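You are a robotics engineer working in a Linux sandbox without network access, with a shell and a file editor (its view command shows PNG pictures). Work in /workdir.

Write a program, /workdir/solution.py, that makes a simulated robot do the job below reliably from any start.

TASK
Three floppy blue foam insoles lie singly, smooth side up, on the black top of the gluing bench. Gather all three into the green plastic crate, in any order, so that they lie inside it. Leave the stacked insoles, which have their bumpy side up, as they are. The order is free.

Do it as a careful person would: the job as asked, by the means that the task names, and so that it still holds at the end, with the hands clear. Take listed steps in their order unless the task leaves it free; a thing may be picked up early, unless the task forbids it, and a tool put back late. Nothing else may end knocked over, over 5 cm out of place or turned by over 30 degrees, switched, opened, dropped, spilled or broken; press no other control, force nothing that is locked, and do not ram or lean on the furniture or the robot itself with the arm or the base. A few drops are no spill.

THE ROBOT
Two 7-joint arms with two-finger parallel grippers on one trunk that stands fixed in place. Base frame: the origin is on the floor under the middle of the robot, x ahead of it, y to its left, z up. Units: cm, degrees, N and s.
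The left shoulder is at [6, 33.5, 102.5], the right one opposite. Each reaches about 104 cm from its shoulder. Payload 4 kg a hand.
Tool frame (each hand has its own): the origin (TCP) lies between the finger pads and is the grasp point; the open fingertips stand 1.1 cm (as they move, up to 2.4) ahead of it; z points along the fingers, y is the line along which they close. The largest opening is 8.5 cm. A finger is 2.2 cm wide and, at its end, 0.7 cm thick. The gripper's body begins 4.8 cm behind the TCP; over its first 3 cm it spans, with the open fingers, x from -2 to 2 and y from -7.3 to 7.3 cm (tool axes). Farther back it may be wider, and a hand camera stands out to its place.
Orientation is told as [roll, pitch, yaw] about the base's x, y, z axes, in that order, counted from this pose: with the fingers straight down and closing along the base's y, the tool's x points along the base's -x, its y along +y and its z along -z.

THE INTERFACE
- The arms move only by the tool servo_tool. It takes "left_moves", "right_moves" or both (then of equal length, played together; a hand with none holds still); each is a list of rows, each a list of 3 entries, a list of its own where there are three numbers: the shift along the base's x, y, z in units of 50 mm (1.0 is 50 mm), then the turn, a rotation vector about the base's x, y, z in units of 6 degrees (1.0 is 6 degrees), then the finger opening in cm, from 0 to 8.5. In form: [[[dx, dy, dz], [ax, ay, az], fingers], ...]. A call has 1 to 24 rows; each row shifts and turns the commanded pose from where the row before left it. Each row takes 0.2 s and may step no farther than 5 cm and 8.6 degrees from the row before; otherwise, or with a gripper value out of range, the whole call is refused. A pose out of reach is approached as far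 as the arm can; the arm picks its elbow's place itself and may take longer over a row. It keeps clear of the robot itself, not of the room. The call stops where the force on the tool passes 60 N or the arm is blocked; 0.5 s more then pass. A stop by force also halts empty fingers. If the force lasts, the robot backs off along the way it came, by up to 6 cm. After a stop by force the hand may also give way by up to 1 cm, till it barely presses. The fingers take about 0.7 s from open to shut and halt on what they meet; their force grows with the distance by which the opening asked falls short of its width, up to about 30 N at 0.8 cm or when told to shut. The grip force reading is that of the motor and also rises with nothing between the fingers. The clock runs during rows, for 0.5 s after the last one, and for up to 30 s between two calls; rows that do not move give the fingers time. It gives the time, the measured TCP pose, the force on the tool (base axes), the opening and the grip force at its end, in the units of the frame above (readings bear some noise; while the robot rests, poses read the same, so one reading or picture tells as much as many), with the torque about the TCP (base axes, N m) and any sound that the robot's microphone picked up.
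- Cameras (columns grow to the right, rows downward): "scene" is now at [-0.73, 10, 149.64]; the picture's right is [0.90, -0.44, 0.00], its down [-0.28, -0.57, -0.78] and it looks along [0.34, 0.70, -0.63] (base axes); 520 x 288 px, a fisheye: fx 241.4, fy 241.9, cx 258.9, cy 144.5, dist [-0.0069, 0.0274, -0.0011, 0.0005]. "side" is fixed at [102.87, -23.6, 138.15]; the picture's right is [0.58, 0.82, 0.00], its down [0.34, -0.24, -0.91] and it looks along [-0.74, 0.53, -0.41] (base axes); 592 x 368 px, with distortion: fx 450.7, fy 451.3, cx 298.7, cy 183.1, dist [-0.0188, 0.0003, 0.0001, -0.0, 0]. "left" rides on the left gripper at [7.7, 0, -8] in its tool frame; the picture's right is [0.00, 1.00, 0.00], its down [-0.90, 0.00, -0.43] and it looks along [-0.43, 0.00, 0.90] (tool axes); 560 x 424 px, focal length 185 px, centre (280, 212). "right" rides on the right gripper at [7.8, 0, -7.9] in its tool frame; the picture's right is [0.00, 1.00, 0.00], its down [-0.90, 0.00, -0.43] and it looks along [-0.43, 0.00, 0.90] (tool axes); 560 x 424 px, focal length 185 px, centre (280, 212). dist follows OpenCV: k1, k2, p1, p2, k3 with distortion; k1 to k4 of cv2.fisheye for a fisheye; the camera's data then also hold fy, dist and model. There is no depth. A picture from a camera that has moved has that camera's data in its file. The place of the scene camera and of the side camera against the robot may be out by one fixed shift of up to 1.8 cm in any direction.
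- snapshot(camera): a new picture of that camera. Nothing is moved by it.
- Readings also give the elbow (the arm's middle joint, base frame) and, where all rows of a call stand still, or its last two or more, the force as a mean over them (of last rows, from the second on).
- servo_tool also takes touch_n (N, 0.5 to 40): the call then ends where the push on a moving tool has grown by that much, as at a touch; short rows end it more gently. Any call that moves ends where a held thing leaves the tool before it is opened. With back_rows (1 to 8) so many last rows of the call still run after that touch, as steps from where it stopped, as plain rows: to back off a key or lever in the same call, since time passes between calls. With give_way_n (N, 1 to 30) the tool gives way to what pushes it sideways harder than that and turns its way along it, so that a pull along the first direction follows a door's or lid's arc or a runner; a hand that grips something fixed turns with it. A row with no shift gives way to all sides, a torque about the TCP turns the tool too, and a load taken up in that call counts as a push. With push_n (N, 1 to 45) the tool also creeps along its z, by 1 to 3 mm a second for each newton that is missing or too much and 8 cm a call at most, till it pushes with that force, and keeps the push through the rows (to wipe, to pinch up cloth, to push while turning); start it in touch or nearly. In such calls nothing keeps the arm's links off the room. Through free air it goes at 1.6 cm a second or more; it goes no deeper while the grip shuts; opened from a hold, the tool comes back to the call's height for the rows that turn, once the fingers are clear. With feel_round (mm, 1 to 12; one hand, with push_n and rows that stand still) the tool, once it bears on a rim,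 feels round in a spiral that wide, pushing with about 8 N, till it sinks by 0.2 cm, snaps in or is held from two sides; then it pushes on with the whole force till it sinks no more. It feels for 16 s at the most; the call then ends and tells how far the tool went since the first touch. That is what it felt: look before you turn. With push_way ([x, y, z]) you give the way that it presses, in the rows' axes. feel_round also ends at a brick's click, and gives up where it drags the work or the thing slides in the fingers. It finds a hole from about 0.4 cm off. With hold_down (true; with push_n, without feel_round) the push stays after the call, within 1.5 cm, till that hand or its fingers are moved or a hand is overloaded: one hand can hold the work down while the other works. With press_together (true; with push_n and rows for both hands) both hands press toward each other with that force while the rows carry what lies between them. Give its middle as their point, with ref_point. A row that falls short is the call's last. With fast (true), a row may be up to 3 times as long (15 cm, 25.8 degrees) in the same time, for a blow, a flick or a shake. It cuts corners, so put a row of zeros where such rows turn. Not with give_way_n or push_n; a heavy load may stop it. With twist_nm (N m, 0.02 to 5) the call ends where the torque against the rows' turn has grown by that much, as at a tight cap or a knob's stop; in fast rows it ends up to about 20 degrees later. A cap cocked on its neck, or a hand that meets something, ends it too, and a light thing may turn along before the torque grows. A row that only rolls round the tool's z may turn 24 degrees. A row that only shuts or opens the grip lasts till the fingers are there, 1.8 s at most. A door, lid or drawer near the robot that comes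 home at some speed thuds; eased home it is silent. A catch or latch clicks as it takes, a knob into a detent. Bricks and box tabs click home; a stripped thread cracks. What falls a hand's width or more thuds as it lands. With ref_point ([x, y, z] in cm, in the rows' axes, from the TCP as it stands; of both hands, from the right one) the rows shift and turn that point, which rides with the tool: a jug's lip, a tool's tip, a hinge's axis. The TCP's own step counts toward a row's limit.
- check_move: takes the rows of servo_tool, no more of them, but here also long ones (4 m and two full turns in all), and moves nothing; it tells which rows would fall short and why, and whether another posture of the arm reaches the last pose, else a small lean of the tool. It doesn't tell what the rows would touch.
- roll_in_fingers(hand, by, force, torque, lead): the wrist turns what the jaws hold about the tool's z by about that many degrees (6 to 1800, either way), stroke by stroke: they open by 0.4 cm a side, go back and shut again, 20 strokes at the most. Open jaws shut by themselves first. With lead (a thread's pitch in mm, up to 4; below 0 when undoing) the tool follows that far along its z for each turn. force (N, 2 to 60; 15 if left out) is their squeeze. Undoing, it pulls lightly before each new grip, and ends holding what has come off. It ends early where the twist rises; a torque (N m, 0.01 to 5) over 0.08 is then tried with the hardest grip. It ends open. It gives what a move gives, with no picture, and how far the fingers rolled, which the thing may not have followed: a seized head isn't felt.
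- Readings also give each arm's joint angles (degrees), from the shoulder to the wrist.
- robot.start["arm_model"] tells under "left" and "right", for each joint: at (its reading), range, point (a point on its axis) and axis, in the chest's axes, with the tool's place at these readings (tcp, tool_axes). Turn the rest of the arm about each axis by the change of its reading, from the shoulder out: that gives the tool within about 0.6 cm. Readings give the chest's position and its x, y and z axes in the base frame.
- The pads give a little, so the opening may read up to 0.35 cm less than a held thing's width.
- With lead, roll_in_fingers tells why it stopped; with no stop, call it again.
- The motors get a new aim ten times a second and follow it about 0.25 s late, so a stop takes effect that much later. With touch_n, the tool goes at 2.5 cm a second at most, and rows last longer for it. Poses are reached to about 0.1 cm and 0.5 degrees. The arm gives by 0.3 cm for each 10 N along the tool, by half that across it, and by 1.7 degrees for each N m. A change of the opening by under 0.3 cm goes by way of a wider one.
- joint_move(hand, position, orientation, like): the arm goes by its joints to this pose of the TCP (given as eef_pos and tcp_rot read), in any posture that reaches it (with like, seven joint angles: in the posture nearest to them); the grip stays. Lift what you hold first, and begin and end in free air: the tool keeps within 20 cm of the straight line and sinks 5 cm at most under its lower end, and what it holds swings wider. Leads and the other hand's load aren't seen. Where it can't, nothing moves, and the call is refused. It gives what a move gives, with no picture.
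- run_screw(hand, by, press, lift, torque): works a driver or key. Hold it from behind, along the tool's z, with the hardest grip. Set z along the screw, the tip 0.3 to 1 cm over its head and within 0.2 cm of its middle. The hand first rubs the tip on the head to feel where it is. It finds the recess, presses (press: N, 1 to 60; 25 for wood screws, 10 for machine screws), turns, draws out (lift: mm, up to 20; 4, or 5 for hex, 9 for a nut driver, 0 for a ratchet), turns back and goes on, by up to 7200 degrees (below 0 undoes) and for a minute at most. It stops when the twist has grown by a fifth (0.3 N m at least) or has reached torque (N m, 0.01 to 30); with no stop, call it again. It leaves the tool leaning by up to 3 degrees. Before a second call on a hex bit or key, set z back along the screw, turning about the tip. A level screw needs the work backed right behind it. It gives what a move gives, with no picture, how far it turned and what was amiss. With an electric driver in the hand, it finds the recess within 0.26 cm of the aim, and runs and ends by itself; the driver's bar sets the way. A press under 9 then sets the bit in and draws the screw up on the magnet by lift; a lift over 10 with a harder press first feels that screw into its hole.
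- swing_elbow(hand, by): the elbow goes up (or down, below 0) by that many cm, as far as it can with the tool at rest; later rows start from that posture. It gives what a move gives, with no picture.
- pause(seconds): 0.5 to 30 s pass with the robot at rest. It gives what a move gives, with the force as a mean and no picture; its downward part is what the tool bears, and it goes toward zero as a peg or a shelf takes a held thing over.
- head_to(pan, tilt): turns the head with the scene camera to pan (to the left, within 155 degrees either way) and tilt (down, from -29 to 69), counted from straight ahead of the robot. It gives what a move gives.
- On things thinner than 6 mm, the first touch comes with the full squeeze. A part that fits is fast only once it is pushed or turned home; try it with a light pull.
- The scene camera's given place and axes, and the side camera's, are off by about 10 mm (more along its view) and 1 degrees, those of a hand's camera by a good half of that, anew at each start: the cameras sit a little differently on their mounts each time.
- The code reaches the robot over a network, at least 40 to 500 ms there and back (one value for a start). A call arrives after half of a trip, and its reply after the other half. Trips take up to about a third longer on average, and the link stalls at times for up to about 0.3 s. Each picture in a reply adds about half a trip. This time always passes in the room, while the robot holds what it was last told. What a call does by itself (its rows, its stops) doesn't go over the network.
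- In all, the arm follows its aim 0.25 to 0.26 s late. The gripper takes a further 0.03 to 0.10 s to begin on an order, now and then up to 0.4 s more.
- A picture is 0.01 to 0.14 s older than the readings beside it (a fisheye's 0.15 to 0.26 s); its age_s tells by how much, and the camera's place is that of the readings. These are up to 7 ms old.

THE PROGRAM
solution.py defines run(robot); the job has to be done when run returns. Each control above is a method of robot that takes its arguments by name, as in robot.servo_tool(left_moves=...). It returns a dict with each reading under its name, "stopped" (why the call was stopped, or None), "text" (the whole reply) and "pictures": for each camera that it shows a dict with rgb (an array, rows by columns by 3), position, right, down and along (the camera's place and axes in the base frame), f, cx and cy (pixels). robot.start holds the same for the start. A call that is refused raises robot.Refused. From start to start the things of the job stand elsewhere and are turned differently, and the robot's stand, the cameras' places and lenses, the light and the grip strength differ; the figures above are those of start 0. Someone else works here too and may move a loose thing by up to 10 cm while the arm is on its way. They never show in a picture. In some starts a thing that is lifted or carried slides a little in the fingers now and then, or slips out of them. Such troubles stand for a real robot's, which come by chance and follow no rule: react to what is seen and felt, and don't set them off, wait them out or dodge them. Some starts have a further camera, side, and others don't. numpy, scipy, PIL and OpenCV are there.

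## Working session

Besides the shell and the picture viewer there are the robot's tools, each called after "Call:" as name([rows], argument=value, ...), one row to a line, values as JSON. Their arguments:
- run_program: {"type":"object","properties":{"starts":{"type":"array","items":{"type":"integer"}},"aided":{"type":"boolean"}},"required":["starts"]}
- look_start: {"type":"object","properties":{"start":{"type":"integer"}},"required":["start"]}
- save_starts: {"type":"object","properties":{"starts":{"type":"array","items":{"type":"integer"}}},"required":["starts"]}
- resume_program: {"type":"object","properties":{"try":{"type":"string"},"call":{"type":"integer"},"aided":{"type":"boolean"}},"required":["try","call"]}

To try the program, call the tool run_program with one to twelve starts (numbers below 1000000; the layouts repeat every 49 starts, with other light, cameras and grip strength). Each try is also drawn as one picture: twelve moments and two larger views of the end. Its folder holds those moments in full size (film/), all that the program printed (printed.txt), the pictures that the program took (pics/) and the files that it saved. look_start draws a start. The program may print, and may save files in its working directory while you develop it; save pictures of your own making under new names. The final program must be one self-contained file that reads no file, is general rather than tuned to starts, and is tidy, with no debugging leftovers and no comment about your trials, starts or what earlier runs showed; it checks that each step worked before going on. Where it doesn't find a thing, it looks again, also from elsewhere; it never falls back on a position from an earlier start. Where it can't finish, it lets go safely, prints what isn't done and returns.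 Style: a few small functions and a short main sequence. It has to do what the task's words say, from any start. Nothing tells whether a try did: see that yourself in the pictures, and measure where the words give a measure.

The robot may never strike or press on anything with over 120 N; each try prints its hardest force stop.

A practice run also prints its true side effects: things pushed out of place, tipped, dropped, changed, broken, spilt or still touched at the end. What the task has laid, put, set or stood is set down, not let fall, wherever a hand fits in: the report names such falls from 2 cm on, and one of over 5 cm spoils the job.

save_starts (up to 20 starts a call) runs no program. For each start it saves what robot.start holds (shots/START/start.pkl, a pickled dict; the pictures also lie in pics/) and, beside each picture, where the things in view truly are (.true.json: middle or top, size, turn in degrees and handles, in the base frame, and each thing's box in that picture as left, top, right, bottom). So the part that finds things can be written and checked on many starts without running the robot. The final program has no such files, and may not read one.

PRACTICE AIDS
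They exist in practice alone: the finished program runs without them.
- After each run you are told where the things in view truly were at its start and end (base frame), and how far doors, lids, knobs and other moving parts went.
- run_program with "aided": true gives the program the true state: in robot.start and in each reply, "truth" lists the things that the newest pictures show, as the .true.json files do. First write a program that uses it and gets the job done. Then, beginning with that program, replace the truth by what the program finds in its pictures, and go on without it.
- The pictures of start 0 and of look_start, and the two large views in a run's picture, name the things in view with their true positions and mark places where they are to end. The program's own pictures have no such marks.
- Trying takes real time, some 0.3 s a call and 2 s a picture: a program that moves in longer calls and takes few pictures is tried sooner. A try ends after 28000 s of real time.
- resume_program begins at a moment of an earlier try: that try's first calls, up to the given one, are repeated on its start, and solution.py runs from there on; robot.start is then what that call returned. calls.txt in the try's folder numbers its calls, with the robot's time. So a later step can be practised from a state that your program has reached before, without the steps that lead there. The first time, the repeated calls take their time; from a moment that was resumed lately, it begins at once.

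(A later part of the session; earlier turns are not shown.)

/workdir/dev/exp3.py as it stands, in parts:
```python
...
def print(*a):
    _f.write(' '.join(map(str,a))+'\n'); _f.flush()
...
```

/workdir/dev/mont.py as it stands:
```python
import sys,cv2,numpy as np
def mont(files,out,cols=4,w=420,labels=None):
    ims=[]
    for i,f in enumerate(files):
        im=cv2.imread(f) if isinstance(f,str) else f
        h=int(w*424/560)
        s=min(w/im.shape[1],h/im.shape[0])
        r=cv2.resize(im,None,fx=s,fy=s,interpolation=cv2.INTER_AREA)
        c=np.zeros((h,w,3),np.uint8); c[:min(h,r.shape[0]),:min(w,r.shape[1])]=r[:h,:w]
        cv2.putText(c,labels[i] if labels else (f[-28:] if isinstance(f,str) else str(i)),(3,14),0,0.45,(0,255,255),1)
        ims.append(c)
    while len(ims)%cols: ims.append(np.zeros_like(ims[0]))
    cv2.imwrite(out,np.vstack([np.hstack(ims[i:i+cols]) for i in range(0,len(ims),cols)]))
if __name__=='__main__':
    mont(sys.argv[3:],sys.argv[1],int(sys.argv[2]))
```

View /workdir/runs/033_start0/film.png

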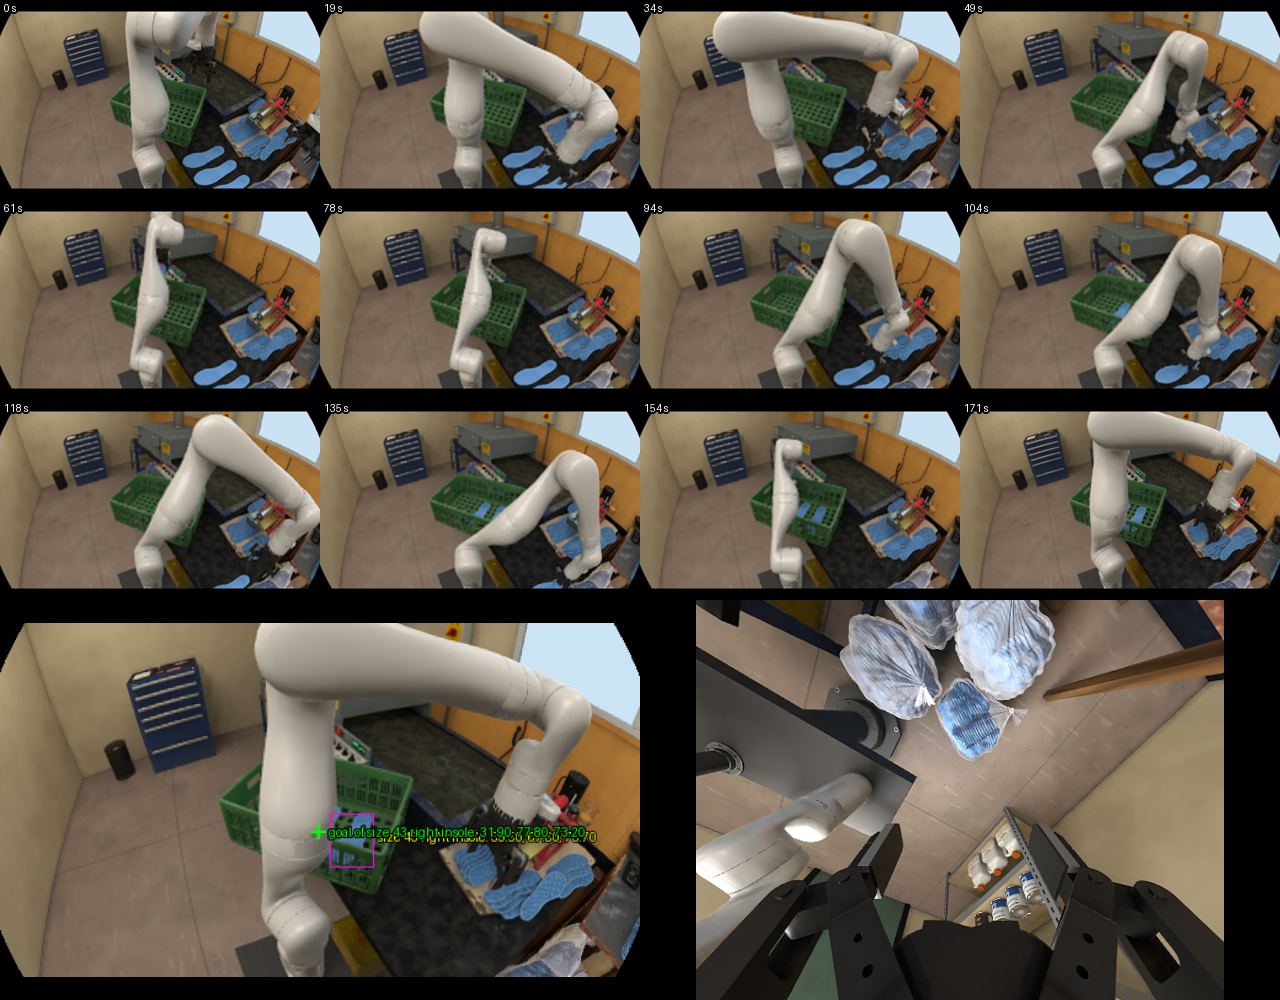

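Call:
run_program(starts=[1,2,3,5,6,14,17,21,22], aided=true)

```text
start 1: the program ran to its end; ended at 191 s after 85 calls; force stops 0; side effects: none; picture: runs/034_start1/film.png
truly, at the start (base frame, cm): size 43 right insole middle [39.4, 18.0, 72.5]; spare crate top [29.4, 74.8, 73.2], turned -54.0 degrees; size 43 right insole middle [39.4, 30.0, 72.5]; size 43 right insole middle [39.4, 6.0, 72.5]
truly, at the end (base frame, cm): size 43 right insole middle [21.9, 83.6, 73.7]; spare crate top [29.4, 74.8, 73.2], turned -54.0 degrees; size 43 right insole middle [31.8, 68.0, 73.7]; size 43 right insole middle [28.5, 75.0, 73.9]
truly, parts that move: glue roller turns from 0 (shut) to 360 (open) degrees: 0 at the start, 0 to 0 on the way, 0 at the end; pressure roller turns from 0 (shut) to 360 (open) degrees: 0 at the start, 0 to 0 on the way, 0 at the end; gluer switch turns from -45 (shut) to 45 (open) degrees: -45 at the start, -45 to -45 on the way, -45 at the end; belt switch turns from -45 (shut) to 45 (open) degrees: -45 at the start, -45 to -45 on the way, -45 at the end; belt speed dial turns from -45 (shut) to 45 (open) degrees: -45 at the start, -45 to -45 on the way, -45 at the end
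Setback: EMULATED slip
Done: all three insoles lie in the crate.

start 2: the program ran to its end; ended at 205 s after 101 calls; force stops 0; side effects: none; picture: runs/034_start2/film.png
truly, at the start (base frame, cm): size 43 right insole middle [39.4, 23.0, 72.5]; spare crate top [38.6, 67.5, 73.2], turned 87.0 degrees; size 43 right insole middle [39.4, 35.0, 72.5]; size 43 right insole middle [39.4, 11.0, 72.5]
truly, at the end (base frame, cm): size 43 right insole middle [39.2, 50.5, 73.6]; spare crate top [38.6, 67.5, 73.2], turned 87.0 degrees; size 43 right insole middle [38.5, 79.1, 73.7]; size 43 right insole middle [38.0, 68.0, 73.7]
truly, parts that move: glue roller turns from 0 (shut) to 360 (open) degrees: 0 at the start, 0 to 0 on the way, 0 at the end; belt switch turns from -45 (shut) to 45 (open) degrees: -45 at the start, -45 to -45 on the way, -45 at the end; belt speed dial turns from -45 (shut) to 45 (open) degrees: -45 at the start, -45 to -45 on the way, -45 at the end; gluer switch turns from -45 (shut) to 45 (open) degrees: -45 at the start, -45 to -45 on the way, -45 at the end; heater switch turns from -45 (shut) to 45 (open) degrees: -45 at the start, -45 to -45 on the way, -45 at the end
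Setback: EMULATED slip
Done: all three insoles lie in the crate.

start 3: the program ran to its end; ended at 227 s after 107 calls; force stops 0; side effects: none; picture: runs/034_start3/film.png
truly, at the start (base frame, cm): size 43 right insole middle [44.4, 28.0, 72.5]; spare crate top [39.0, 70.3, 73.2], turned 169.0 degrees; size 43 right insole middle [44.4, 40.0, 72.5]; size 43 right insole middle [44.4, 16.0, 72.5]
truly, at the end (base frame, cm): size 43 right insole middle [49.4, 67.9, 73.7]; spare crate top [39.0, 70.3, 73.2], turned 169.0 degrees; size 43 right insole middle [38.6, 69.8, 73.7]; size 43 right insole middle [27.5, 72.2, 73.7]
truly, parts that move: glue roller turns from 0 (shut) to 360 (open) degrees: 0 at the start, 0 to 0 on the way, 0 at the end; pressure roller turns from 0 (shut) to 360 (open) degrees: 0 at the start, 0 to 0 on the way, 0 at the end
Setback: EMULATED slip
Done: all three insoles lie in the crate.

start 5: the program ran to its end; ended at 232 s after 107 calls; force stops 0; side effects: none; picture: runs/034_start5/film.png
truly, at the start (base frame, cm): size 43 right insole middle [39.4, 23.0, 72.5]; spare crate top [28.3, 76.7, 73.2], turned 17.0 degrees; size 43 right insole middle [39.4, 35.0, 72.5]; size 43 right insole middle [39.4, 11.0, 72.5]
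truly, at the end (base frame, cm): size 43 right insole middle [17.5, 72.7, 73.7]; spare crate top [28.3, 76.7, 73.2], turned 17.0 degrees; size 43 right insole middle [26.6, 75.6, 73.7]; size 43 right insole middle [37.9, 79.7, 73.7]
truly, parts that move: glue roller turns from 0 (shut) to 360 (open) degrees: 0 at the start, 0 to 0 on the way, 0 at the end; pressure roller turns from 0 (shut) to 360 (open) degrees: 0 at the start, 0 to 0 on the way, 0 at the end; gluer switch turns from -45 (shut) to 45 (open) degrees: -45 at the start, -45 to -45 on the way, -45 at the end; belt switch turns from -45 (shut) to 45 (open) degrees: -45 at the start, -45 to -45 on the way, -45 at the end; belt speed dial turns from -45 (shut) to 45 (open) degrees: -45 at the start, -45 to -45 on the way, -45 at the end
Setback: EMULATED slip
Done: all three insoles lie in the crate.

start 6: the program ran to its end; ended at 243 s after 107 calls; force stops 0; side effects: none; picture: runs/034_start6/film.png
truly, at the start (base frame, cm): size 43 right insole middle [39.4, 23.0, 72.5]; spare crate top [33.4, 75.3, 73.2], turned -12.0 degrees; size 43 right insole middle [39.4, 35.0, 72.5]; size 43 right insole middle [39.4, 11.0, 72.5]
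truly, at the end (base frame, cm): size 43 right insole middle [43.6, 72.3, 73.8]; spare crate top [33.4, 75.3, 73.2], turned -12.0 degrees; size 43 right insole middle [33.6, 74.0, 73.6]; size 43 right insole middle [21.9, 76.9, 73.7]
truly, parts that move: glue roller turns from 0 (shut) to 360 (open) degrees: 0 at the start, 0 to 0 on the way, 0 at the end; pressure roller turns from 0 (shut) to 360 (open) degrees: 0 at the start, 0 to 0 on the way, 0 at the end; heater switch turns from -45 (shut) to 45 (open) degrees: -45 at the start, -45 to -45 on the way, -45 at the end
Setback: EMULATED slip
Done: all three insoles lie in the crate.

start 14: the program ran to its end; ended at 193 s after 87 calls; force stops 0; side effects: none; picture: runs/034_start14/film.png
truly, at the start (base frame, cm): size 43 right insole middle [58.3, -4.5, 72.5]; spare crate top [81.5, 35.5, 73.2], turned 143.0 degrees; size 43 right insole middle [66.8, 4.0, 72.5]; size 43 right insole middle [49.8, -13.0, 72.5]
truly, at the end (base frame, cm): size 43 right insole middle [70.9, 43.9, 73.7]; spare crate top [81.5, 35.5, 73.2], turned 143.0 degrees; size 43 right insole middle [80.0, 37.3, 73.7]; size 43 right insole middle [67.2, 30.1, 84.2]; size 43 left insole middle [64.3, -74.1, 96.3]; size 43 left insole middle [63.1, -72.3, 92.0]; size 43 left insole middle [61.7, -70.4, 88.6]; size 43 left insole middle [62.2, -70.9, 89.5]; size 43 left insole middle [63.8, -72.8, 92.8]; size 43 left insole middle [64.0, -73.8, 93.7]; size 43 left insole middle [62.8, -72.3, 90.3]; size 43 left insole middle [63.6, -72.1, 91.1]; size 43 left insole middle [64.8, -74.4, 95.3]; size 43 left insole middle [62.2, -70.6, 87.7]; size 43 left insole middle [65.0, -73.9, 94.5]; size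 43 left insole middle [62.2, -70.4, 86.9]
Setback: EMULATED slip
Done: all three insoles lie in the crate.

start 17: the program ran to its end; ended at 217 s after 97 calls; force stops 0; side effects: none; picture: runs/034_start17/film.png
truly, at the start (base frame, cm): size 43 right insole middle [39.4, 23.0, 72.5]; spare crate top [33.8, 80.8, 73.2], turned -60.0 degrees; size 43 right insole middle [39.4, 35.0, 72.5]; size 43 right insole middle [39.4, 11.0, 72.5]
truly, at the end (base frame, cm): size 43 right insole middle [39.1, 71.5, 73.7]; spare crate top [33.8, 80.8, 73.2], turned -60.0 degrees; size 43 right insole middle [33.1, 80.8, 73.7]; size 43 right insole middle [30.7, 67.7, 82.9]
truly, parts that move: glue roller turns from 0 (shut) to 360 (open) degrees: 0 at the start, 0 to 0 on the way, 0 at the end; pressure roller turns from 0 (shut) to 360 (open) degrees: 0 at the start, 0 to 0 on the way, 0 at the end; gluer switch turns from -45 (shut) to 45 (open) degrees: -45 at the start, -45 to -45 on the way, -45 at the end; belt switch turns from -45 (shut) to 45 (open) degrees: -45 at the start, -45 to -45 on the way, -45 at the end; belt speed dial turns from -45 (shut) to 45 (open) degrees: -45 at the start, -45 to -45 on the way, -45 at the end; heater switch turns from -45 (shut) to 45 (open) degrees: -45 at the start, -45 to -45 on the way, -45 at the end
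Setback: EMULATED slip
Done: all three insoles lie in the crate.

start 21: the program ran to its end; ended at 280 s after 125 calls; force stops 0; side effects: none; picture: runs/034_start21/film.png
truly, at the start (base frame, cm): size 43 right insole middle [39.4, 23.0, 72.5]; spare crate top [40.7, 65.5, 73.2], turned -103.0 degrees; size 43 right insole middle [39.5, 33.6, 72.5]; size 43 right insole middle [39.4, 11.0, 72.5]
truly, at the end (base frame, cm): size 43 right insole middle [40.4, 66.2, 73.7]; spare crate top [40.7, 65.5, 73.2], turned -103.0 degrees; size 43 right insole middle [42.8, 76.7, 73.7]; size 43 right insole middle [37.6, 55.5, 73.7]
truly, parts that move: glue roller turns from 0 (shut) to 360 (open) degrees: 0 at the start, 0 to 0 on the way, 0 at the end; gluer switch turns from -45 (shut) to 45 (open) degrees: -45 at the start, -45 to -45 on the way, -45 at the end; belt switch turns from -45 (shut) to 45 (open) degrees: -45 at the start, -45 to -45 on the way, -45 at the end; belt speed dial turns from -45 (shut) to 45 (open) degrees: -45 at the start, -45 to -45 on the way, -45 at the end; heater switch turns from -45 (shut) to 45 (open) degrees: -45 at the start, -45 to -45 on the way, -45 at the end
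Setback: EMULATED slip
Done: all three insoles lie in the crate.

start 22: the program ran to its end; ended at 226 s after 109 calls; force stops 0; side effects: none; picture: runs/034_start22/film.png
truly, at the start (base frame, cm): size 43 right insole middle [39.4, 23.0, 72.5]; spare crate top [32.6, 89.8, 73.2], turned 124.0 degrees; size 43 right insole middle [39.4, 35.0, 72.5]; size 43 right insole middle [39.4, 11.0, 72.5]
truly, at the end (base frame, cm): size 43 right insole middle [37.8, 80.8, 73.7]; spare crate top [32.6, 89.8, 73.2], turned 124.0 degrees; size 43 right insole middle [32.0, 89.9, 73.7]; size 43 right insole middle [25.6, 98.8, 73.7]
truly, parts that move: gluer switch turns from -45 (shut) to 45 (open) degrees: -45 at the start, -45 to -45 on the way, -45 at the end; glue roller turns from 0 (shut) to 360 (open) degrees: 0 at the start, 0 to 0 on the way, 0 at the end; pressure roller turns from 0 (shut) to 360 (open) degrees: 0 at the start, 0 to 0 on the way, 0 at the end; belt switch turns from -45 (shut) to 45 (open) degrees: -45 at the start, -45 to -45 on the way, -45 at the end; belt speed dial turns from -45 (shut) to 45 (open) degrees: -45 at the start, -45 to -45 on the way, -45 at the end; heater switch turns from -45 (shut) to 45 (open) degrees: -45 at the start, -45 to -45 on the way, -45 at the end; temperature dial turns from -45 (shut) to 45 (open) degrees: 0 at the start, 0 to 0 on the way, 0 at the end; emergency stop slides from 0 (shut) to 7 (open) mm: 0 at the start, 0 to 0 on the way, 0 at the end
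Setback: EMULATED slip
Done: all three insoles lie in the crate.
```

```bash
cd /workdir && for s in 1 2 3 5 6 14 17 21 22; do echo "== $s"; grep -E "SLIP|!!|find_loose|deliver [0-9]" runs/034_start$s/log.txt | grep -v " snap \| servo " | cut -c1-200; done; grep -c . runs/034_start14/log.txt; grep " snap " runs/034_start14/log.txt | tail -8;  grep " snap " runs/034_start17/log.txt | tail -8
```

```text
== 1
SLIPPLAN [0, np.str_('deliver'), 0.8302645824381042]
  == find_loose ([([42.7, 29.3, 176.9], 1, 1.0), ([42.6, 17.3, 176.8], 1, 1.0), ([42.6, 5.2, 176.7], 1, 0.93)], np.float64(0.0), 0)
SLIP at [33.63, 68.98, 105.94]
  !! deliver EMULATED slip
  == find_loose ([([42.6, 17.3, 176.8], 1, 1.0), ([42.6, 5.2, 176.7], 1, 0.91)], np.float64(0.9587628865979382), 0)
  == deliver 1
  == find_loose ([([42.6, 5.2, 176.7], 1, 0.93)], np.float64(2.056701030927835), 1)
  == deliver 2
  == find_loose ([], np.float64(2.984536082474227), 2)
== 2
SLIPPLAN [0, np.str_('deliver'), 0.44691581782658274]
  == find_loose ([([42.4, 22.2, 177.0], 1, 1.0), ([42.5, 10.2, 176.9], 1, 0.94), ([42.5, 34.2, 177.2], 1, 0.87)], np.float64(0.0), 0)
SLIP at [41.87, 44.83, 102.78]
  !! deliver EMULATED slip
  == find_loose ([([42.5, 10.2, 176.9], 1, 0.96), ([42.5, 34.2, 177.1], 1, 0.86)], np.float64(1.0360824742268042), 0)
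  == deliver 1
  == find_loose ([([42.5, 34.2, 177.2], 1, 0.88)], np.float64(2.0463917525773194), 1)
  == find_loose ([([42.4, 29.7, 181.0], 1, 0.93)], np.float64(2.056701030927835), 1)
  == deliver 2
  == find_loose ([], np.float64(3.082474226804124), 2)
== 3
SLIPPLAN [1, np.str_('rise'), 0.7184078089565437]
  == find_loose ([([47.6, 27.2, 177.0], 1, 1.0), ([47.6, 15.2, 176.9], 1, 0.99), ([47.6, 39.3, 177.3], 1, 0.94)], np.float64(0.0), 0)
  == deliver 1
  == find_loose ([([47.6, 27.3, 177.0], 1, 1.0), ([47.7, 15.2, 176.9], 1, 0.98)], np.float64(1.0154639175257731), 1)
SLIP at [47.82, 27.53, 94.66]
  !! pick EMULATED slip
  == find_loose ([([48.3, 27.2, 176.9], 1, 1.0), ([47.6, 15.2, 176.9], 1, 0.99)], np.float64(1.0154639175257731), 1)
  == deliver 2
  == find_loose ([([47.7, 15.2, 176.9], 1, 0.98)], np.float64(2.0309278350515463), 2)
  == deliver 3
== 5
SLIPPLAN [2, np.str_('deliver'), 0.36843592798767755]
  == find_loose ([([42.6, 10.2, 177.2], 1, 0.97), ([42.5, 22.2, 177.2], 1, 0.96), ([42.4, 34.3, 177.3], 1, 0.93)], np.float64(0.0), 0)
  == deliver 1
  == find_loose ([([42.5, 10.2, 177.1], 1, 0.97), ([42.4, 22.3, 177.2], 1, 0.96)], np.float64(1.0154639175257731), 1)
  == deliver 2
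  == find_loose ([([42.5, 10.3, 177.2], 1, 0.95)], np.float64(2.0309278350515463), 2)
SLIP at [40.75, 40.49, 100.99]
  !! deliver EMULATED slip
  == find_loose ([([41.1, 43.4, 230.1], 1, 1.0)], np.float64(2.0309278350515463), 2)
  == deliver 3
== 6
SLIPPLAN [0, np.str_('deliver'), 0.4579118606235112]
  == find_loose ([([42.5, 22.1, 177.3], 1, 1.0), ([42.5, 34.2, 177.4], 1, 0.97), ([42.6, 10.1, 177.2], 1, 0.95)], np.float64(0.0), 0)
SLIP at [38.22, 55.83, 102.44]
  !! deliver EMULATED slip
  == find_loose ([([42.6, 10.1, 177.1], 1, 0.96), ([42.5, 22.1, 176.8], 1, 0.9), ([39.8, 35.0, 114.3], -1, 0.89)], np.float64(0.0), 0)
  == deliver 1
  == find_loose ([([42.4, 22.0, 176.8], 1, 1.0), ([42.6, 10.1, 177.2], 1, 0.96)], np.float64(0.9639175257731959), 1)
  == deliver 2
  == find_loose ([([42.6, 10.1, 177.2], 1, 0.99)], np.float64(1.9845360824742269), 2)
  == deliver 3
== 14
SLIPPLAN [2, np.str_('deliver'), 0.79080995068502]
  == find_loose ([([51.6, -15.8, 132.4], 1, 1.0), ([60.0, -7.2, 132.5], 1, 0.99), ([68.4, 1.4, 132.6], 1, 0.93)], np.float64(0.0), 0)
  == deliver 1
  == find_loose ([([60.0, -7.2, 132.5], 1, 0.99), ([51.6, -15.8, 132.4], 1, 0.98)], np.float64(1.0206185567010309), 1)
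  == deliver 2
  == find_loose ([([51.6, -15.8, 132.4], 1, 0.98)], np.float64(2.0103092783505154), 2)
SLIP at [64.99, 27.39, 105.38]
  !! deliver EMULATED slip
  == find_loose ([], np.float64(2.4381443298969074), 2)
== 17
SLIPPLAN [2, np.str_('deliver'), 0.6767034779700182]
  == find_loose ([([42.4, 10.1, 176.8], 1, 0.99), ([42.4, 22.2, 176.8], 1, 0.94), ([42.5, 34.2, 176.9], 1, 0.94)], np.float64(0.0), 0)
  == deliver 1
  == find_loose ([([42.5, 10.1, 176.9], 1, 0.99), ([42.5, 22.2, 177.0], 1, 0.95)], np.float64(1.0051546391752577), 1)
  == deliver 2
  == find_loose ([([42.5, 10.1, 176.8], 1, 0.99)], np.float64(2.0), 2)
SLIP at [33.89, 68.01, 105.21]
  !! deliver EMULATED slip
  == find_loose ([], np.float64(2.4123711340206184), 2)
== 21
SLIPPLAN [1, np.str_('rise'), 0.4703992129468688]
  == find_loose ([([42.5, 22.2, 176.9], 1, 0.94), ([42.6, 10.2, 176.8], 1, 0.93), ([42.6, 32.7, 174.4], 1, 0.83)], np.float64(0.0), 0)
  == deliver 1
  == find_loose ([([42.6, 10.2, 176.7], 1, 0.94), ([42.7, 32.7, 174.5], 1, 0.84)], np.float64(1.041237113402062), 1)
SLIP at [42.64, 10.27, 89.14]
  !! pick EMULATED slip
  == find_loose ([([43.4, 10.2, 178.5], 1, 0.94), ([42.7, 32.8, 174.5], 1, 0.85)], np.float64(1.041237113402062), 1)
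  == deliver 2
  == find_loose ([([42.7, 32.8, 174.5], 1, 0.88)], np.float64(2.051546391752577), 2)
  == find_loose ([([42.4, 26.7, 181.5], 1, 0.92)], np.float64(2.0876288659793816), 2)
  == deliver 3
== 22
SLIPPLAN [1, np.str_('rise'), 0.1876170691055506]
  == find_loose ([([42.5, 22.2, 177.0], 1, 1.0), ([42.6, 10.1, 176.9], 1, 0.97), ([42.5, 34.2, 177.2], 1, 0.93)], np.float64(0.0), 0)
  == deliver 1
  == find_loose ([([42.6, 22.1, 177.0], 1, 1.0), ([42.6, 10.1, 176.9], 1, 0.96)], np.float64(1.0360824742268042), 1)
SLIP at [42.51, 22.31, 85.7]
  !! pick EMULATED slip
  == find_loose ([([42.9, 22.1, 176.4], 1, 1.0), ([42.5, 10.1, 176.9], 1, 0.96)], np.float64(1.0257731958762886), 1)
  == deliver 2
  == find_loose ([([42.6, 10.1, 177.0], 1, 0.97)], np.float64(2.0670103092783507), 2)
  == deliver 3
116
66 snap 24 fetch/find_loose/look_over/look
68 snap 25 fetch/pick/recheck/look
70 snap 26 fetch/pick/recheck/look
72 snap 27 fetch/pick/recheck/look
77 snap 28 _run_code/fetch/pick/look
82 snap 29 _run_code/fetch/locate_crate/look
84 snap 30 fetch/find_loose/look_over/look
86 snap 31 fetch/find_loose/look_over/look
82 snap 30 fetch/find_loose/look_over/look
84 snap 31 fetch/find_loose/look_over/look
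86 snap 32 fetch/find_loose/look_over/look
88 snap 33 fetch/find_loose/look_over/look
90 snap 34 fetch/find_loose/look_over/look
92 snap 35 fetch/find_loose/look_over/look
94 snap 36 fetch/find_loose/look_over/look
96 snap 37 fetch/find_loose/look_over/look
```

View /workdir/runs/034_start17/film.png

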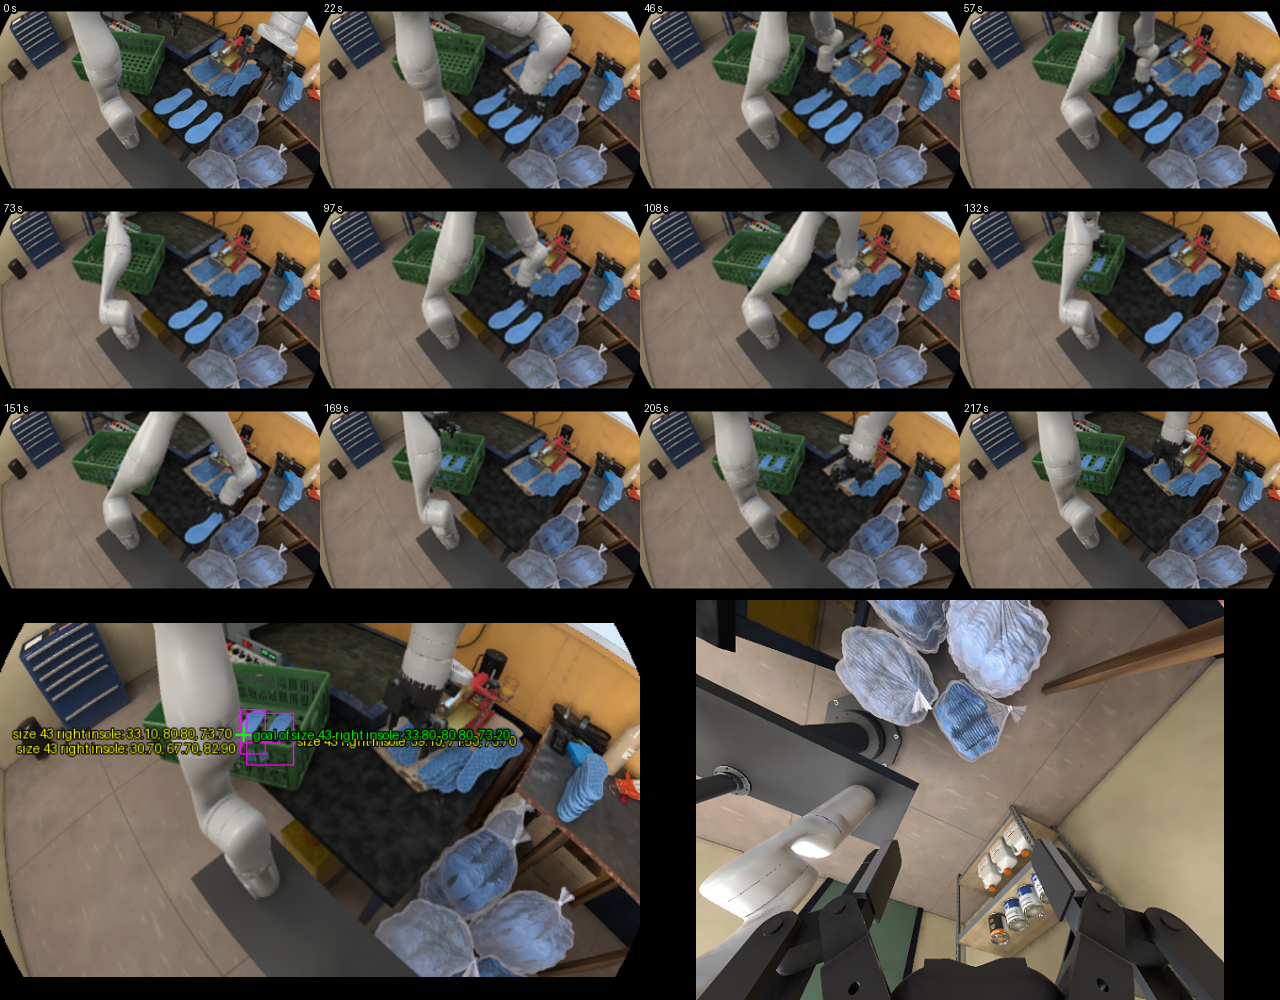

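```bash
cd /workdir && python3 - <<'E'
import sys,glob
sys.path.insert(0,'dev')
from mont import mont
def f(d): return [x for x in sorted(glob.glob(d+'/pics/*.png')) if '/000_' not in x]
a=f('runs/034_start17'); b=f('runs/034_start14')
print(len(a),len(b))
mont([a[28],a[30],a[36],b[28],b[29],b[30]],'dev/m1.png',3,w=520,labels=['17:29','17:31','17:37','14:29','14:30','14:31'])
E
```

```text
37 31
```

View /workdir/dev/m1.png

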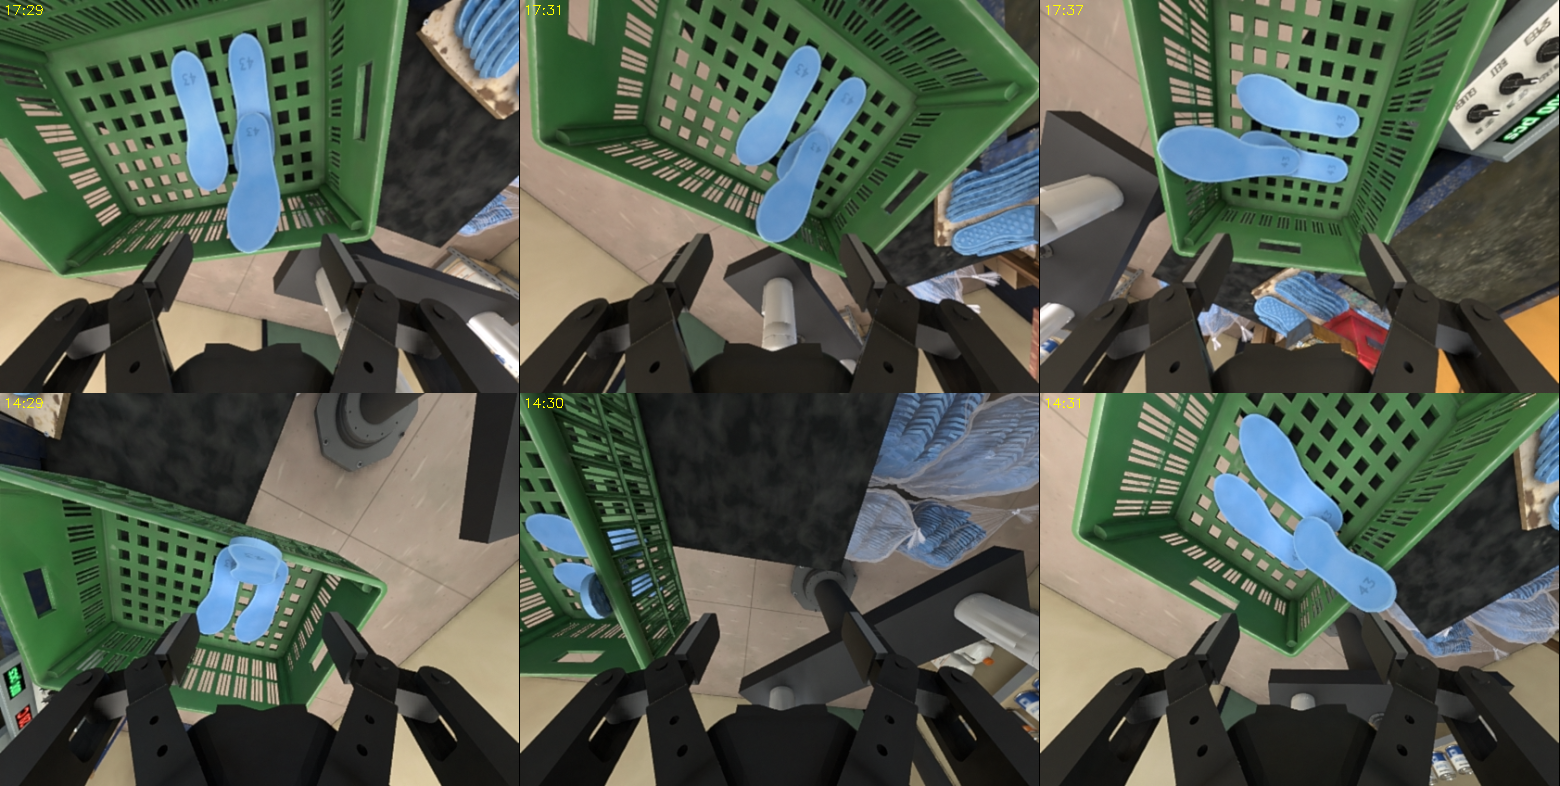

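```bash
cd /workdir && cat dev/core.py dev/tail.py > solution.py && python3 -c "
import random
random.seed(5)
ks=list(range(30)); random.shuffle(ks)
print([49*random.randint(3,20000)+k for k in ks])"
```

```text
[256372, 115666, 222963, 714373, 203556, 212473, 3018, 8697, 336446, 346104, 266441, 267448, 464633, 503738, 319501, 865931, 328942, 291796, 316253, 615454, 479857, 34757, 580082, 666329, 266631, 234098, 423714, 104736, 532981, 483992]
```

Call:
run_program(starts=[256372,115666,222963,714373,203556,212473,3018,8697,336446,346104,266441,267448])

```text
start 256372: the program ran to its end; ended at 222 s after 109 calls; force stops 0; side effects: none; picture: runs/035_start256372/film.png
truly, at the start (base frame, cm): size 43 right insole middle [44.4, 28.0, 72.5]; spare crate top [41.1, 78.3, 73.2], turned 71.0 degrees; size 43 right insole middle [44.4, 40.0, 72.5]; size 43 right insole middle [44.4, 16.0, 72.5]
truly, at the end (base frame, cm): size 43 right insole middle [40.7, 78.8, 73.7]; spare crate top [41.1, 78.3, 73.2], turned 71.0 degrees; size 43 right insole middle [44.4, 89.4, 73.7]; size 43 right insole middle [37.1, 68.4, 73.7]
truly, parts that move: glue roller turns from 0 (shut) to 360 (open) degrees: 0 at the start, 0 to 0 on the way, 0 at the end; belt switch turns from -45 (shut) to 45 (open) degrees: -45 at the start, -45 to -45 on the way, -45 at the end; belt speed dial turns from -45 (shut) to 45 (open) degrees: -45 at the start, -45 to -45 on the way, -45 at the end; pressure roller turns from 0 (shut) to 360 (open) degrees: 0 at the start, 0 to 0 on the way, 0 at the end; gluer switch turns from -45 (shut) to 45 (open) degrees: -45 at the start, -45 to -45 on the way, -45 at the end; heater switch turns from -45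 (shut) to 45 (open) degrees: -45 at the start, -45 to -45 on the way, -45 at the end; temperature dial turns from -45 (shut) to 45 (open) degrees: 0 at the start, 0 to 0 on the way, 0 at the end
Done: all three insoles lie in the crate.

start 115666: the program ran to its end; ended at 198 s after 91 calls; force stops 0; side effects: none; picture: runs/035_start115666/film.png
truly, at the start (base frame, cm): size 43 right insole middle [39.4, 18.0, 72.5]; spare crate top [32.0, 69.8, 73.2], turned 43.0 degrees; size 43 right insole middle [39.4, 30.0, 72.5]; size 43 right insole middle [39.4, 6.0, 72.5]
truly, at the end (base frame, cm): size 43 right insole middle [23.9, 61.6, 73.7]; spare crate top [32.0, 69.8, 73.2], turned 43.0 degrees; size 43 right insole middle [32.1, 68.9, 73.7]; size 43 right insole middle [40.2, 76.7, 73.7]
truly, parts that move: glue roller turns from 0 (shut) to 360 (open) degrees: 0 at the start, 0 to 0 on the way, 0 at the end; pressure roller turns from 0 (shut) to 360 (open) degrees: 0 at the start, 0 to 0 on the way, 0 at the end; gluer switch turns from -45 (shut) to 45 (open) degrees: -45 at the start, -45 to -45 on the way, -45 at the end; belt switch turns from -45 (shut) to 45 (open) degrees: -45 at the start, -45 to -45 on the way, -45 at the end; belt speed dial turns from -45 (shut) to 45 (open) degrees: -45 at the start, -45 to -45 on the way, -45 at the end; heater switch turns from -45 (shut) to 45 (open) degrees: -45 at the start, -45 to -45 on the way, -45 at the end; temperature dial turns from -45 (shut) to 45 (open) degrees: 0 at the start, 0 to 0 on the way, 0 at the end
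Done: all three insoles lie in the crate.

start 222963: the program ran to its end; ended at 183 s after 89 calls; force stops 0; side effects: none; picture: runs/035_start222963/film.png
truly, at the start (base frame, cm): size 43 right insole middle [39.4, 23.0, 72.5]; spare crate top [30.9, 80.9, 73.2], turned 43.0 degrees; size 43 right insole middle [39.4, 35.0, 72.5]; size 43 right insole middle [39.4, 11.0, 72.5]
truly, at the end (base frame, cm): size 43 right insole middle [23.1, 72.2, 73.7]; spare crate top [30.9, 80.9, 73.2], turned 43.0 degrees; size 43 right insole middle [31.0, 79.9, 73.7]; size 43 right insole middle [38.8, 87.6, 73.7]
truly, parts that move: glue roller turns from 0 (shut) to 360 (open) degrees: 0 at the start, 0 to 0 on the way, 0 at the end; pressure roller turns from 0 (shut) to 360 (open) degrees: 0 at the start, 0 to 0 on the way, 0 at the end; gluer switch turns from -45 (shut) to 45 (open) degrees: -45 at the start, -45 to -45 on the way, -45 at the end; belt switch turns from -45 (shut) to 45 (open) degrees: -45 at the start, -45 to -45 on the way, -45 at the end; belt speed dial turns from -45 (shut) to 45 (open) degrees: -45 at the start, -45 to -45 on the way, -45 at the end; heater switch turns from -45 (shut) to 45 (open) degrees: -45 at the start, -45 to -45 on the way, -45 at the end; temperature dial turns from -45 (shut) to 45 (open) degrees: 0 at the start, 0 to 0 on the way, 0 at the end
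Done: all three insoles lie in the crate.

start 714373: the program ran to its end; ended at 224 s after 109 calls; force stops 0; side effects: none; picture: runs/035_start714373/film.png
truly, at the start (base frame, cm): size 43 right insole middle [39.4, 23.0, 72.5]; spare crate top [38.6, 67.5, 73.2], turned 87.0 degrees; size 43 right insole middle [39.4, 35.0, 72.5]; size 43 right insole middle [39.4, 11.0, 72.5]; spare crate middle [38.6, 67.5, 82.0], turned 87.0 degrees
truly, at the end (base frame, cm): size 43 right insole middle [38.0, 67.8, 73.7]; spare crate top [38.6, 67.5, 73.2], turned 87.0 degrees; size 43 right insole middle [38.8, 78.8, 73.7]; size 43 right insole middle [37.4, 57.1, 73.7]
truly, parts that move: glue roller turns from 0 (shut) to 360 (open) degrees: 0 at the start, 0 to 0 on the way, 0 at the end; belt switch turns from -45 (shut) to 45 (open) degrees: -45 at the start, -45 to -45 on the way, -45 at the end; gluer switch turns from -45 (shut) to 45 (open) degrees: -45 at the start, -45 to -45 on the way, -45 at the end; belt speed dial turns from -45 (shut) to 45 (open) degrees: -45 at the start, -45 to -45 on the way, -45 at the end; heater switch turns from -45 (shut) to 45 (open) degrees: -45 at the start, -45 to -45 on the way, -45 at the end
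Done: all three insoles lie in the crate.

start 203556: the program ran to its end; ended at 209 s after 91 calls; force stops 0; side effects: none; picture: runs/035_start203556/film.png
truly, at the start (base frame, cm): size 43 right insole middle [39.4, 18.0, 72.5]; spare crate top [31.5, 69.1, 73.2], turned 43.0 degrees; size 43 right insole middle [39.4, 30.0, 72.5]; size 43 right insole middle [39.4, 6.0, 72.5]
truly, at the end (base frame, cm): size 43 right insole middle [23.4, 60.8, 73.7]; spare crate top [31.5, 69.1, 73.2], turned 43.0 degrees; size 43 right insole middle [31.7, 67.9, 73.7]; size 43 right insole middle [39.5, 75.8, 73.7]
truly, parts that move: glue roller turns from 0 (shut) to 360 (open) degrees: 0 at the start, 0 to 0 on the way, 0 at the end; pressure roller turns from 0 (shut) to 360 (open) degrees: 0 at the start, 0 to 0 on the way, 0 at the end; gluer switch turns from -45 (shut) to 45 (open) degrees: -45 at the start, -45 to -45 on the way, -45 at the end; belt switch turns from -45 (shut) to 45 (open) degrees: -45 at the start, -45 to -45 on the way, -45 at the end; belt speed dial turns from -45 (shut) to 45 (open) degrees: -45 at the start, -45 to -45 on the way, -45 at the end; heater switch turns from -45 (shut) to 45 (open) degrees: -45 at the start, -45 to -45 on the way, -45 at the end; temperature dial turns from -45 (shut) to 45 (open) degrees: 0 at the start, 0 to 0 on the way, 0 at the end
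Done: all three insoles lie in the crate.

start 212473: the program ran to its end; ended at 178 s after 89 calls; force stops 0; side effects: none; picture: runs/035_start212473/film.png
truly, at the start (base frame, cm): size 43 right insole middle [39.4, 23.0, 72.5]; spare crate top [31.7, 78.7, 73.2], turned -42.0 degrees; size 43 right insole middle [39.4, 35.0, 72.5]; size 43 right insole middle [39.4, 11.0, 72.5]
truly, at the end (base frame, cm): size 43 right insole middle [39.3, 71.3, 73.7]; spare crate top [31.7, 78.7, 73.2], turned -42.0 degrees; size 43 right insole middle [30.9, 78.5, 73.7]; size 43 right insole middle [22.9, 85.8, 73.7]
truly, parts that move: glue roller turns from 0 (shut) to 360 (open) degrees: 0 at the start, 0 to 0 on the way, 0 at the end; pressure roller turns from 0 (shut) to 360 (open) degrees: 0 at the start, 0 to 0 on the way, 0 at the end; gluer switch turns from -45 (shut) to 45 (open) degrees: -45 at the start, -45 to -45 on the way, -45 at the end; belt switch turns from -45 (shut) to 45 (open) degrees: -45 at the start, -45 to -45 on the way, -45 at the end; belt speed dial turns from -45 (shut) to 45 (open) degrees: -45 at the start, -45 to -45 on the way, -45 at the end; heater switch turns from -45 (shut) to 45 (open) degrees: -45 at the start, -45 to -45 on the way, -45 at the end
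Done: all three insoles lie in the crate.

start 3018: the program ran to its end; ended at 187 s after 91 calls; force stops 0; side effects: none; picture: runs/035_start3018/film.png
truly, at the start (base frame, cm): size 43 right insole middle [44.4, 23.0, 72.5]; spare crate top [34.7, 72.8, 73.2], turned -70.0 degrees; size 43 right insole middle [44.4, 35.0, 72.5]; size 43 right insole middle [44.4, 11.0, 72.5]
truly, at the end (base frame, cm): size 43 right insole middle [37.9, 62.6, 73.7]; spare crate top [34.7, 72.8, 73.2], turned -70.0 degrees; size 43 right insole middle [34.0, 73.1, 73.7]; size 43 right insole middle [30.1, 83.2, 73.7]
truly, parts that move: glue roller turns from 0 (shut) to 360 (open) degrees: 0 at the start, 0 to 0 on the way, 0 at the end; pressure roller turns from 0 (shut) to 360 (open) degrees: 0 at the start, 0 to 0 on the way, 0 at the end; gluer switch turns from -45 (shut) to 45 (open) degrees: -45 at the start, -45 to -45 on the way, -45 at the end; belt switch turns from -45 (shut) to 45 (open) degrees: -45 at the start, -45 to -45 on the way, -45 at the end; belt speed dial turns from -45 (shut) to 45 (open) degrees: -45 at the start, -45 to -45 on the way, -45 at the end
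Done: all three insoles lie in the crate.

start 8697: the program ran to its end; ended at 234 s after 109 calls; force stops 0; side effects: none; picture: runs/035_start8697/film.png
truly, at the start (base frame, cm): size 43 right insole middle [39.4, 23.0, 72.5]; spare crate top [40.5, 70.7, 73.2], turned -100.0 degrees; size 43 right insole middle [39.4, 35.0, 72.5]; size 43 right insole middle [39.4, 11.0, 72.5]; spare crate middle [40.5, 70.7, 82.0], turned -100.0 degrees
truly, at the end (base frame, cm): size 43 right insole middle [40.0, 71.5, 73.7]; spare crate top [40.5, 70.7, 73.2], turned -100.0 degrees; size 43 right insole middle [41.9, 82.1, 73.7]; size 43 right insole middle [38.0, 60.3, 73.7]
truly, parts that move: glue roller turns from 0 (shut) to 360 (open) degrees: 0 at the start, 0 to 0 on the way, 0 at the end; belt switch turns from -45 (shut) to 45 (open) degrees: -45 at the start, -45 to -45 on the way, -45 at the end; belt speed dial turns from -45 (shut) to 45 (open) degrees: -45 at the start, -45 to -45 on the way, -45 at the end; pressure roller turns from 0 (shut) to 360 (open) degrees: 0 at the start, 0 to 0 on the way, 0 at the end; gluer switch turns from -45 (shut) to 45 (open) degrees: -45 at the start, -45 to -45 on the way, -45 at the end; heater switch turns from -45 (shut) to 45 (open) degrees: -45 at the start, -45 to -45 on the way, -45 at the end; temperature dial turns from -45 (shut) to 45 (open) degrees: 0 at the start, 0 to 0 on the way, 0 at the end
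Done: all three insoles lie in the crate.

start 336446: the program ran to its end; ended at 219 s after 95 calls; force stops 0; side effects: none; picture: runs/035_start336446/film.png
truly, at the start (base frame, cm): size 43 right insole middle [44.4, 28.0, 72.5]; spare crate top [34.7, 93.0, 73.2], turned 110.0 degrees; size 43 right insole middle [44.4, 40.0, 72.5]; size 43 right insole middle [44.4, 16.0, 72.5]
truly, at the end (base frame, cm): size 43 right insole middle [39.8, 81.2, 73.7]; spare crate top [34.7, 93.0, 73.2], turned 110.0 degrees; size 43 right insole middle [36.2, 91.6, 73.7]; size 43 right insole middle [32.2, 102.0, 73.7]
truly, parts that move: gluer switch turns from -45 (shut) to 45 (open) degrees: -45 at the start, -45 to -45 on the way, -45 at the end; glue roller turns from 0 (shut) to 360 (open) degrees: 0 at the start, 0 to 0 on the way, 0 at the end; pressure roller turns from 0 (shut) to 360 (open) degrees: 0 at the start, 0 to 0 on the way, 0 at the end; handle of the glue can turns from 0 (shut) to 90 (open) degrees: -0 at the start, -0 to -0 on the way, -0 at the end; belt switch turns from -45 (shut) to 45 (open) degrees: -45 at the start, -45 to -45 on the way, -45 at the end; belt speed dial turns from -45 (shut) to 45 (open) degrees: -45 at the start, -45 to -45 on the way, -45 at the end; heater switch turns from -45 (shut) to 45 (open) degrees: -45 at the start, -45 to -45 on the way, -45 at the end; temperature dial turns from -45 (shut) to 45 (open) degrees: 0 at the start, 0 to 0 on the way, 0 at the end
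Done: all three insoles lie in the crate.

start 346104: the program ran to its end; ended at 186 s after 89 calls; force stops 0; side effects: none; picture: runs/035_start346104/film.png
truly, at the start (base frame, cm): size 43 right insole middle [39.4, 23.0, 72.5]; spare crate top [33.8, 80.8, 73.2], turned -60.0 degrees; size 43 right insole middle [39.4, 35.0, 72.5]; size 43 right insole middle [39.4, 11.0, 72.5]
truly, at the end (base frame, cm): size 43 right insole middle [38.2, 72.0, 73.7]; spare crate top [33.8, 80.8, 73.2], turned -60.0 degrees; size 43 right insole middle [33.1, 80.7, 73.7]; size 43 right insole middle [27.6, 90.8, 73.7]
truly, parts that move: glue roller turns from 0 (shut) to 360 (open) degrees: 0 at the start, 0 to 0 on the way, 0 at the end; pressure roller turns from 0 (shut) to 360 (open) degrees: 0 at the start, 0 to 0 on the way, 0 at the end; handle of the glue can turns from 0 (shut) to 90 (open) degrees: -0 at the start, -0 to -0 on the way, -0 at the end; gluer switch turns from -45 (shut) to 45 (open) degrees: -45 at the start, -45 to -45 on the way, -45 at the end; belt switch turns from -45 (shut) to 45 (open) degrees: -45 at the start, -45 to -45 on the way, -45 at the end; belt speed dial turns from -45 (shut) to 45 (open) degrees: -45 at the start, -45 to -45 on the way, -45 at the end; heater switch turns from -45 (shut) to 45 (open) degrees: -45 at the start, -45 to -45 on the way, -45 at the end; temperature dial turns from -45 (shut) to 45 (open) degrees: 0 at the start, 0 to 0 on the way, 0 at the end
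Done: all three insoles lie in the crate.

start 266441: the program ran to its end; ended at 196 s after 91 calls; force stops 0; side effects: none; picture: runs/035_start266441/film.png
truly, at the start (base frame, cm): size 43 right insole middle [39.4, 23.0, 72.5]; spare crate top [31.4, 66.9, 73.2], turned -179.0 degrees; size 43 right insole middle [39.4, 35.0, 72.5]; size 43 right insole middle [39.4, 11.0, 72.5]
truly, at the end (base frame, cm): size 43 right insole middle [42.3, 66.5, 73.7]; spare crate top [31.4, 66.9, 73.2], turned -179.0 degrees; size 43 right insole middle [31.2, 65.9, 73.7]; size 43 right insole middle [19.9, 65.8, 73.7]
truly, parts that move: glue roller turns from 0 (shut) to 360 (open) degrees: 0 at the start, 0 to 0 on the way, 0 at the end; pressure roller turns from 0 (shut) to 360 (open) degrees: 0 at the start, 0 to 0 on the way, 0 at the end; gluer switch turns from -45 (shut) to 45 (open) degrees: -45 at the start, -45 to -45 on the way, -45 at the end; belt switch turns from -45 (shut) to 45 (open) degrees: -45 at the start, -45 to -45 on the way, -45 at the end; belt speed dial turns from -45 (shut) to 45 (open) degrees: -45 at the start, -45 to -45 on the way, -45 at the end
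Done: all three insoles lie in the crate.

start 267448: the program ran to its end; ended at 211 s after 89 calls; force stops 0; side effects: none; picture: runs/035_start267448/film.png
truly, at the start (base frame, cm): size 43 right insole middle [39.4, 23.0, 72.5]; spare crate top [33.4, 75.3, 73.2], turned -12.0 degrees; size 43 right insole middle [39.4, 35.0, 72.5]; size 43 right insole middle [39.4, 11.0, 72.5]; spare crate middle [33.4, 75.3, 82.0], turned -12.0 degrees
truly, at the end (base frame, cm): size 43 right insole middle [43.6, 72.0, 73.7]; spare crate top [33.4, 75.3, 73.2], turned -12.0 degrees; size 43 right insole middle [32.8, 75.1, 73.7]; size 43 right insole middle [21.6, 76.6, 73.7]
truly, parts that move: glue roller turns from 0 (shut) to 360 (open) degrees: 0 at the start, 0 to 0 on the way, 0 at the end; pressure roller turns from 0 (shut) to 360 (open) degrees: 0 at the start, 0 to 0 on the way, 0 at the end; heater switch turns from -45 (shut) to 45 (open) degrees: -45 at the start, -45 to -45 on the way, -45 at the end
Done: all three insoles lie in the crate.
```

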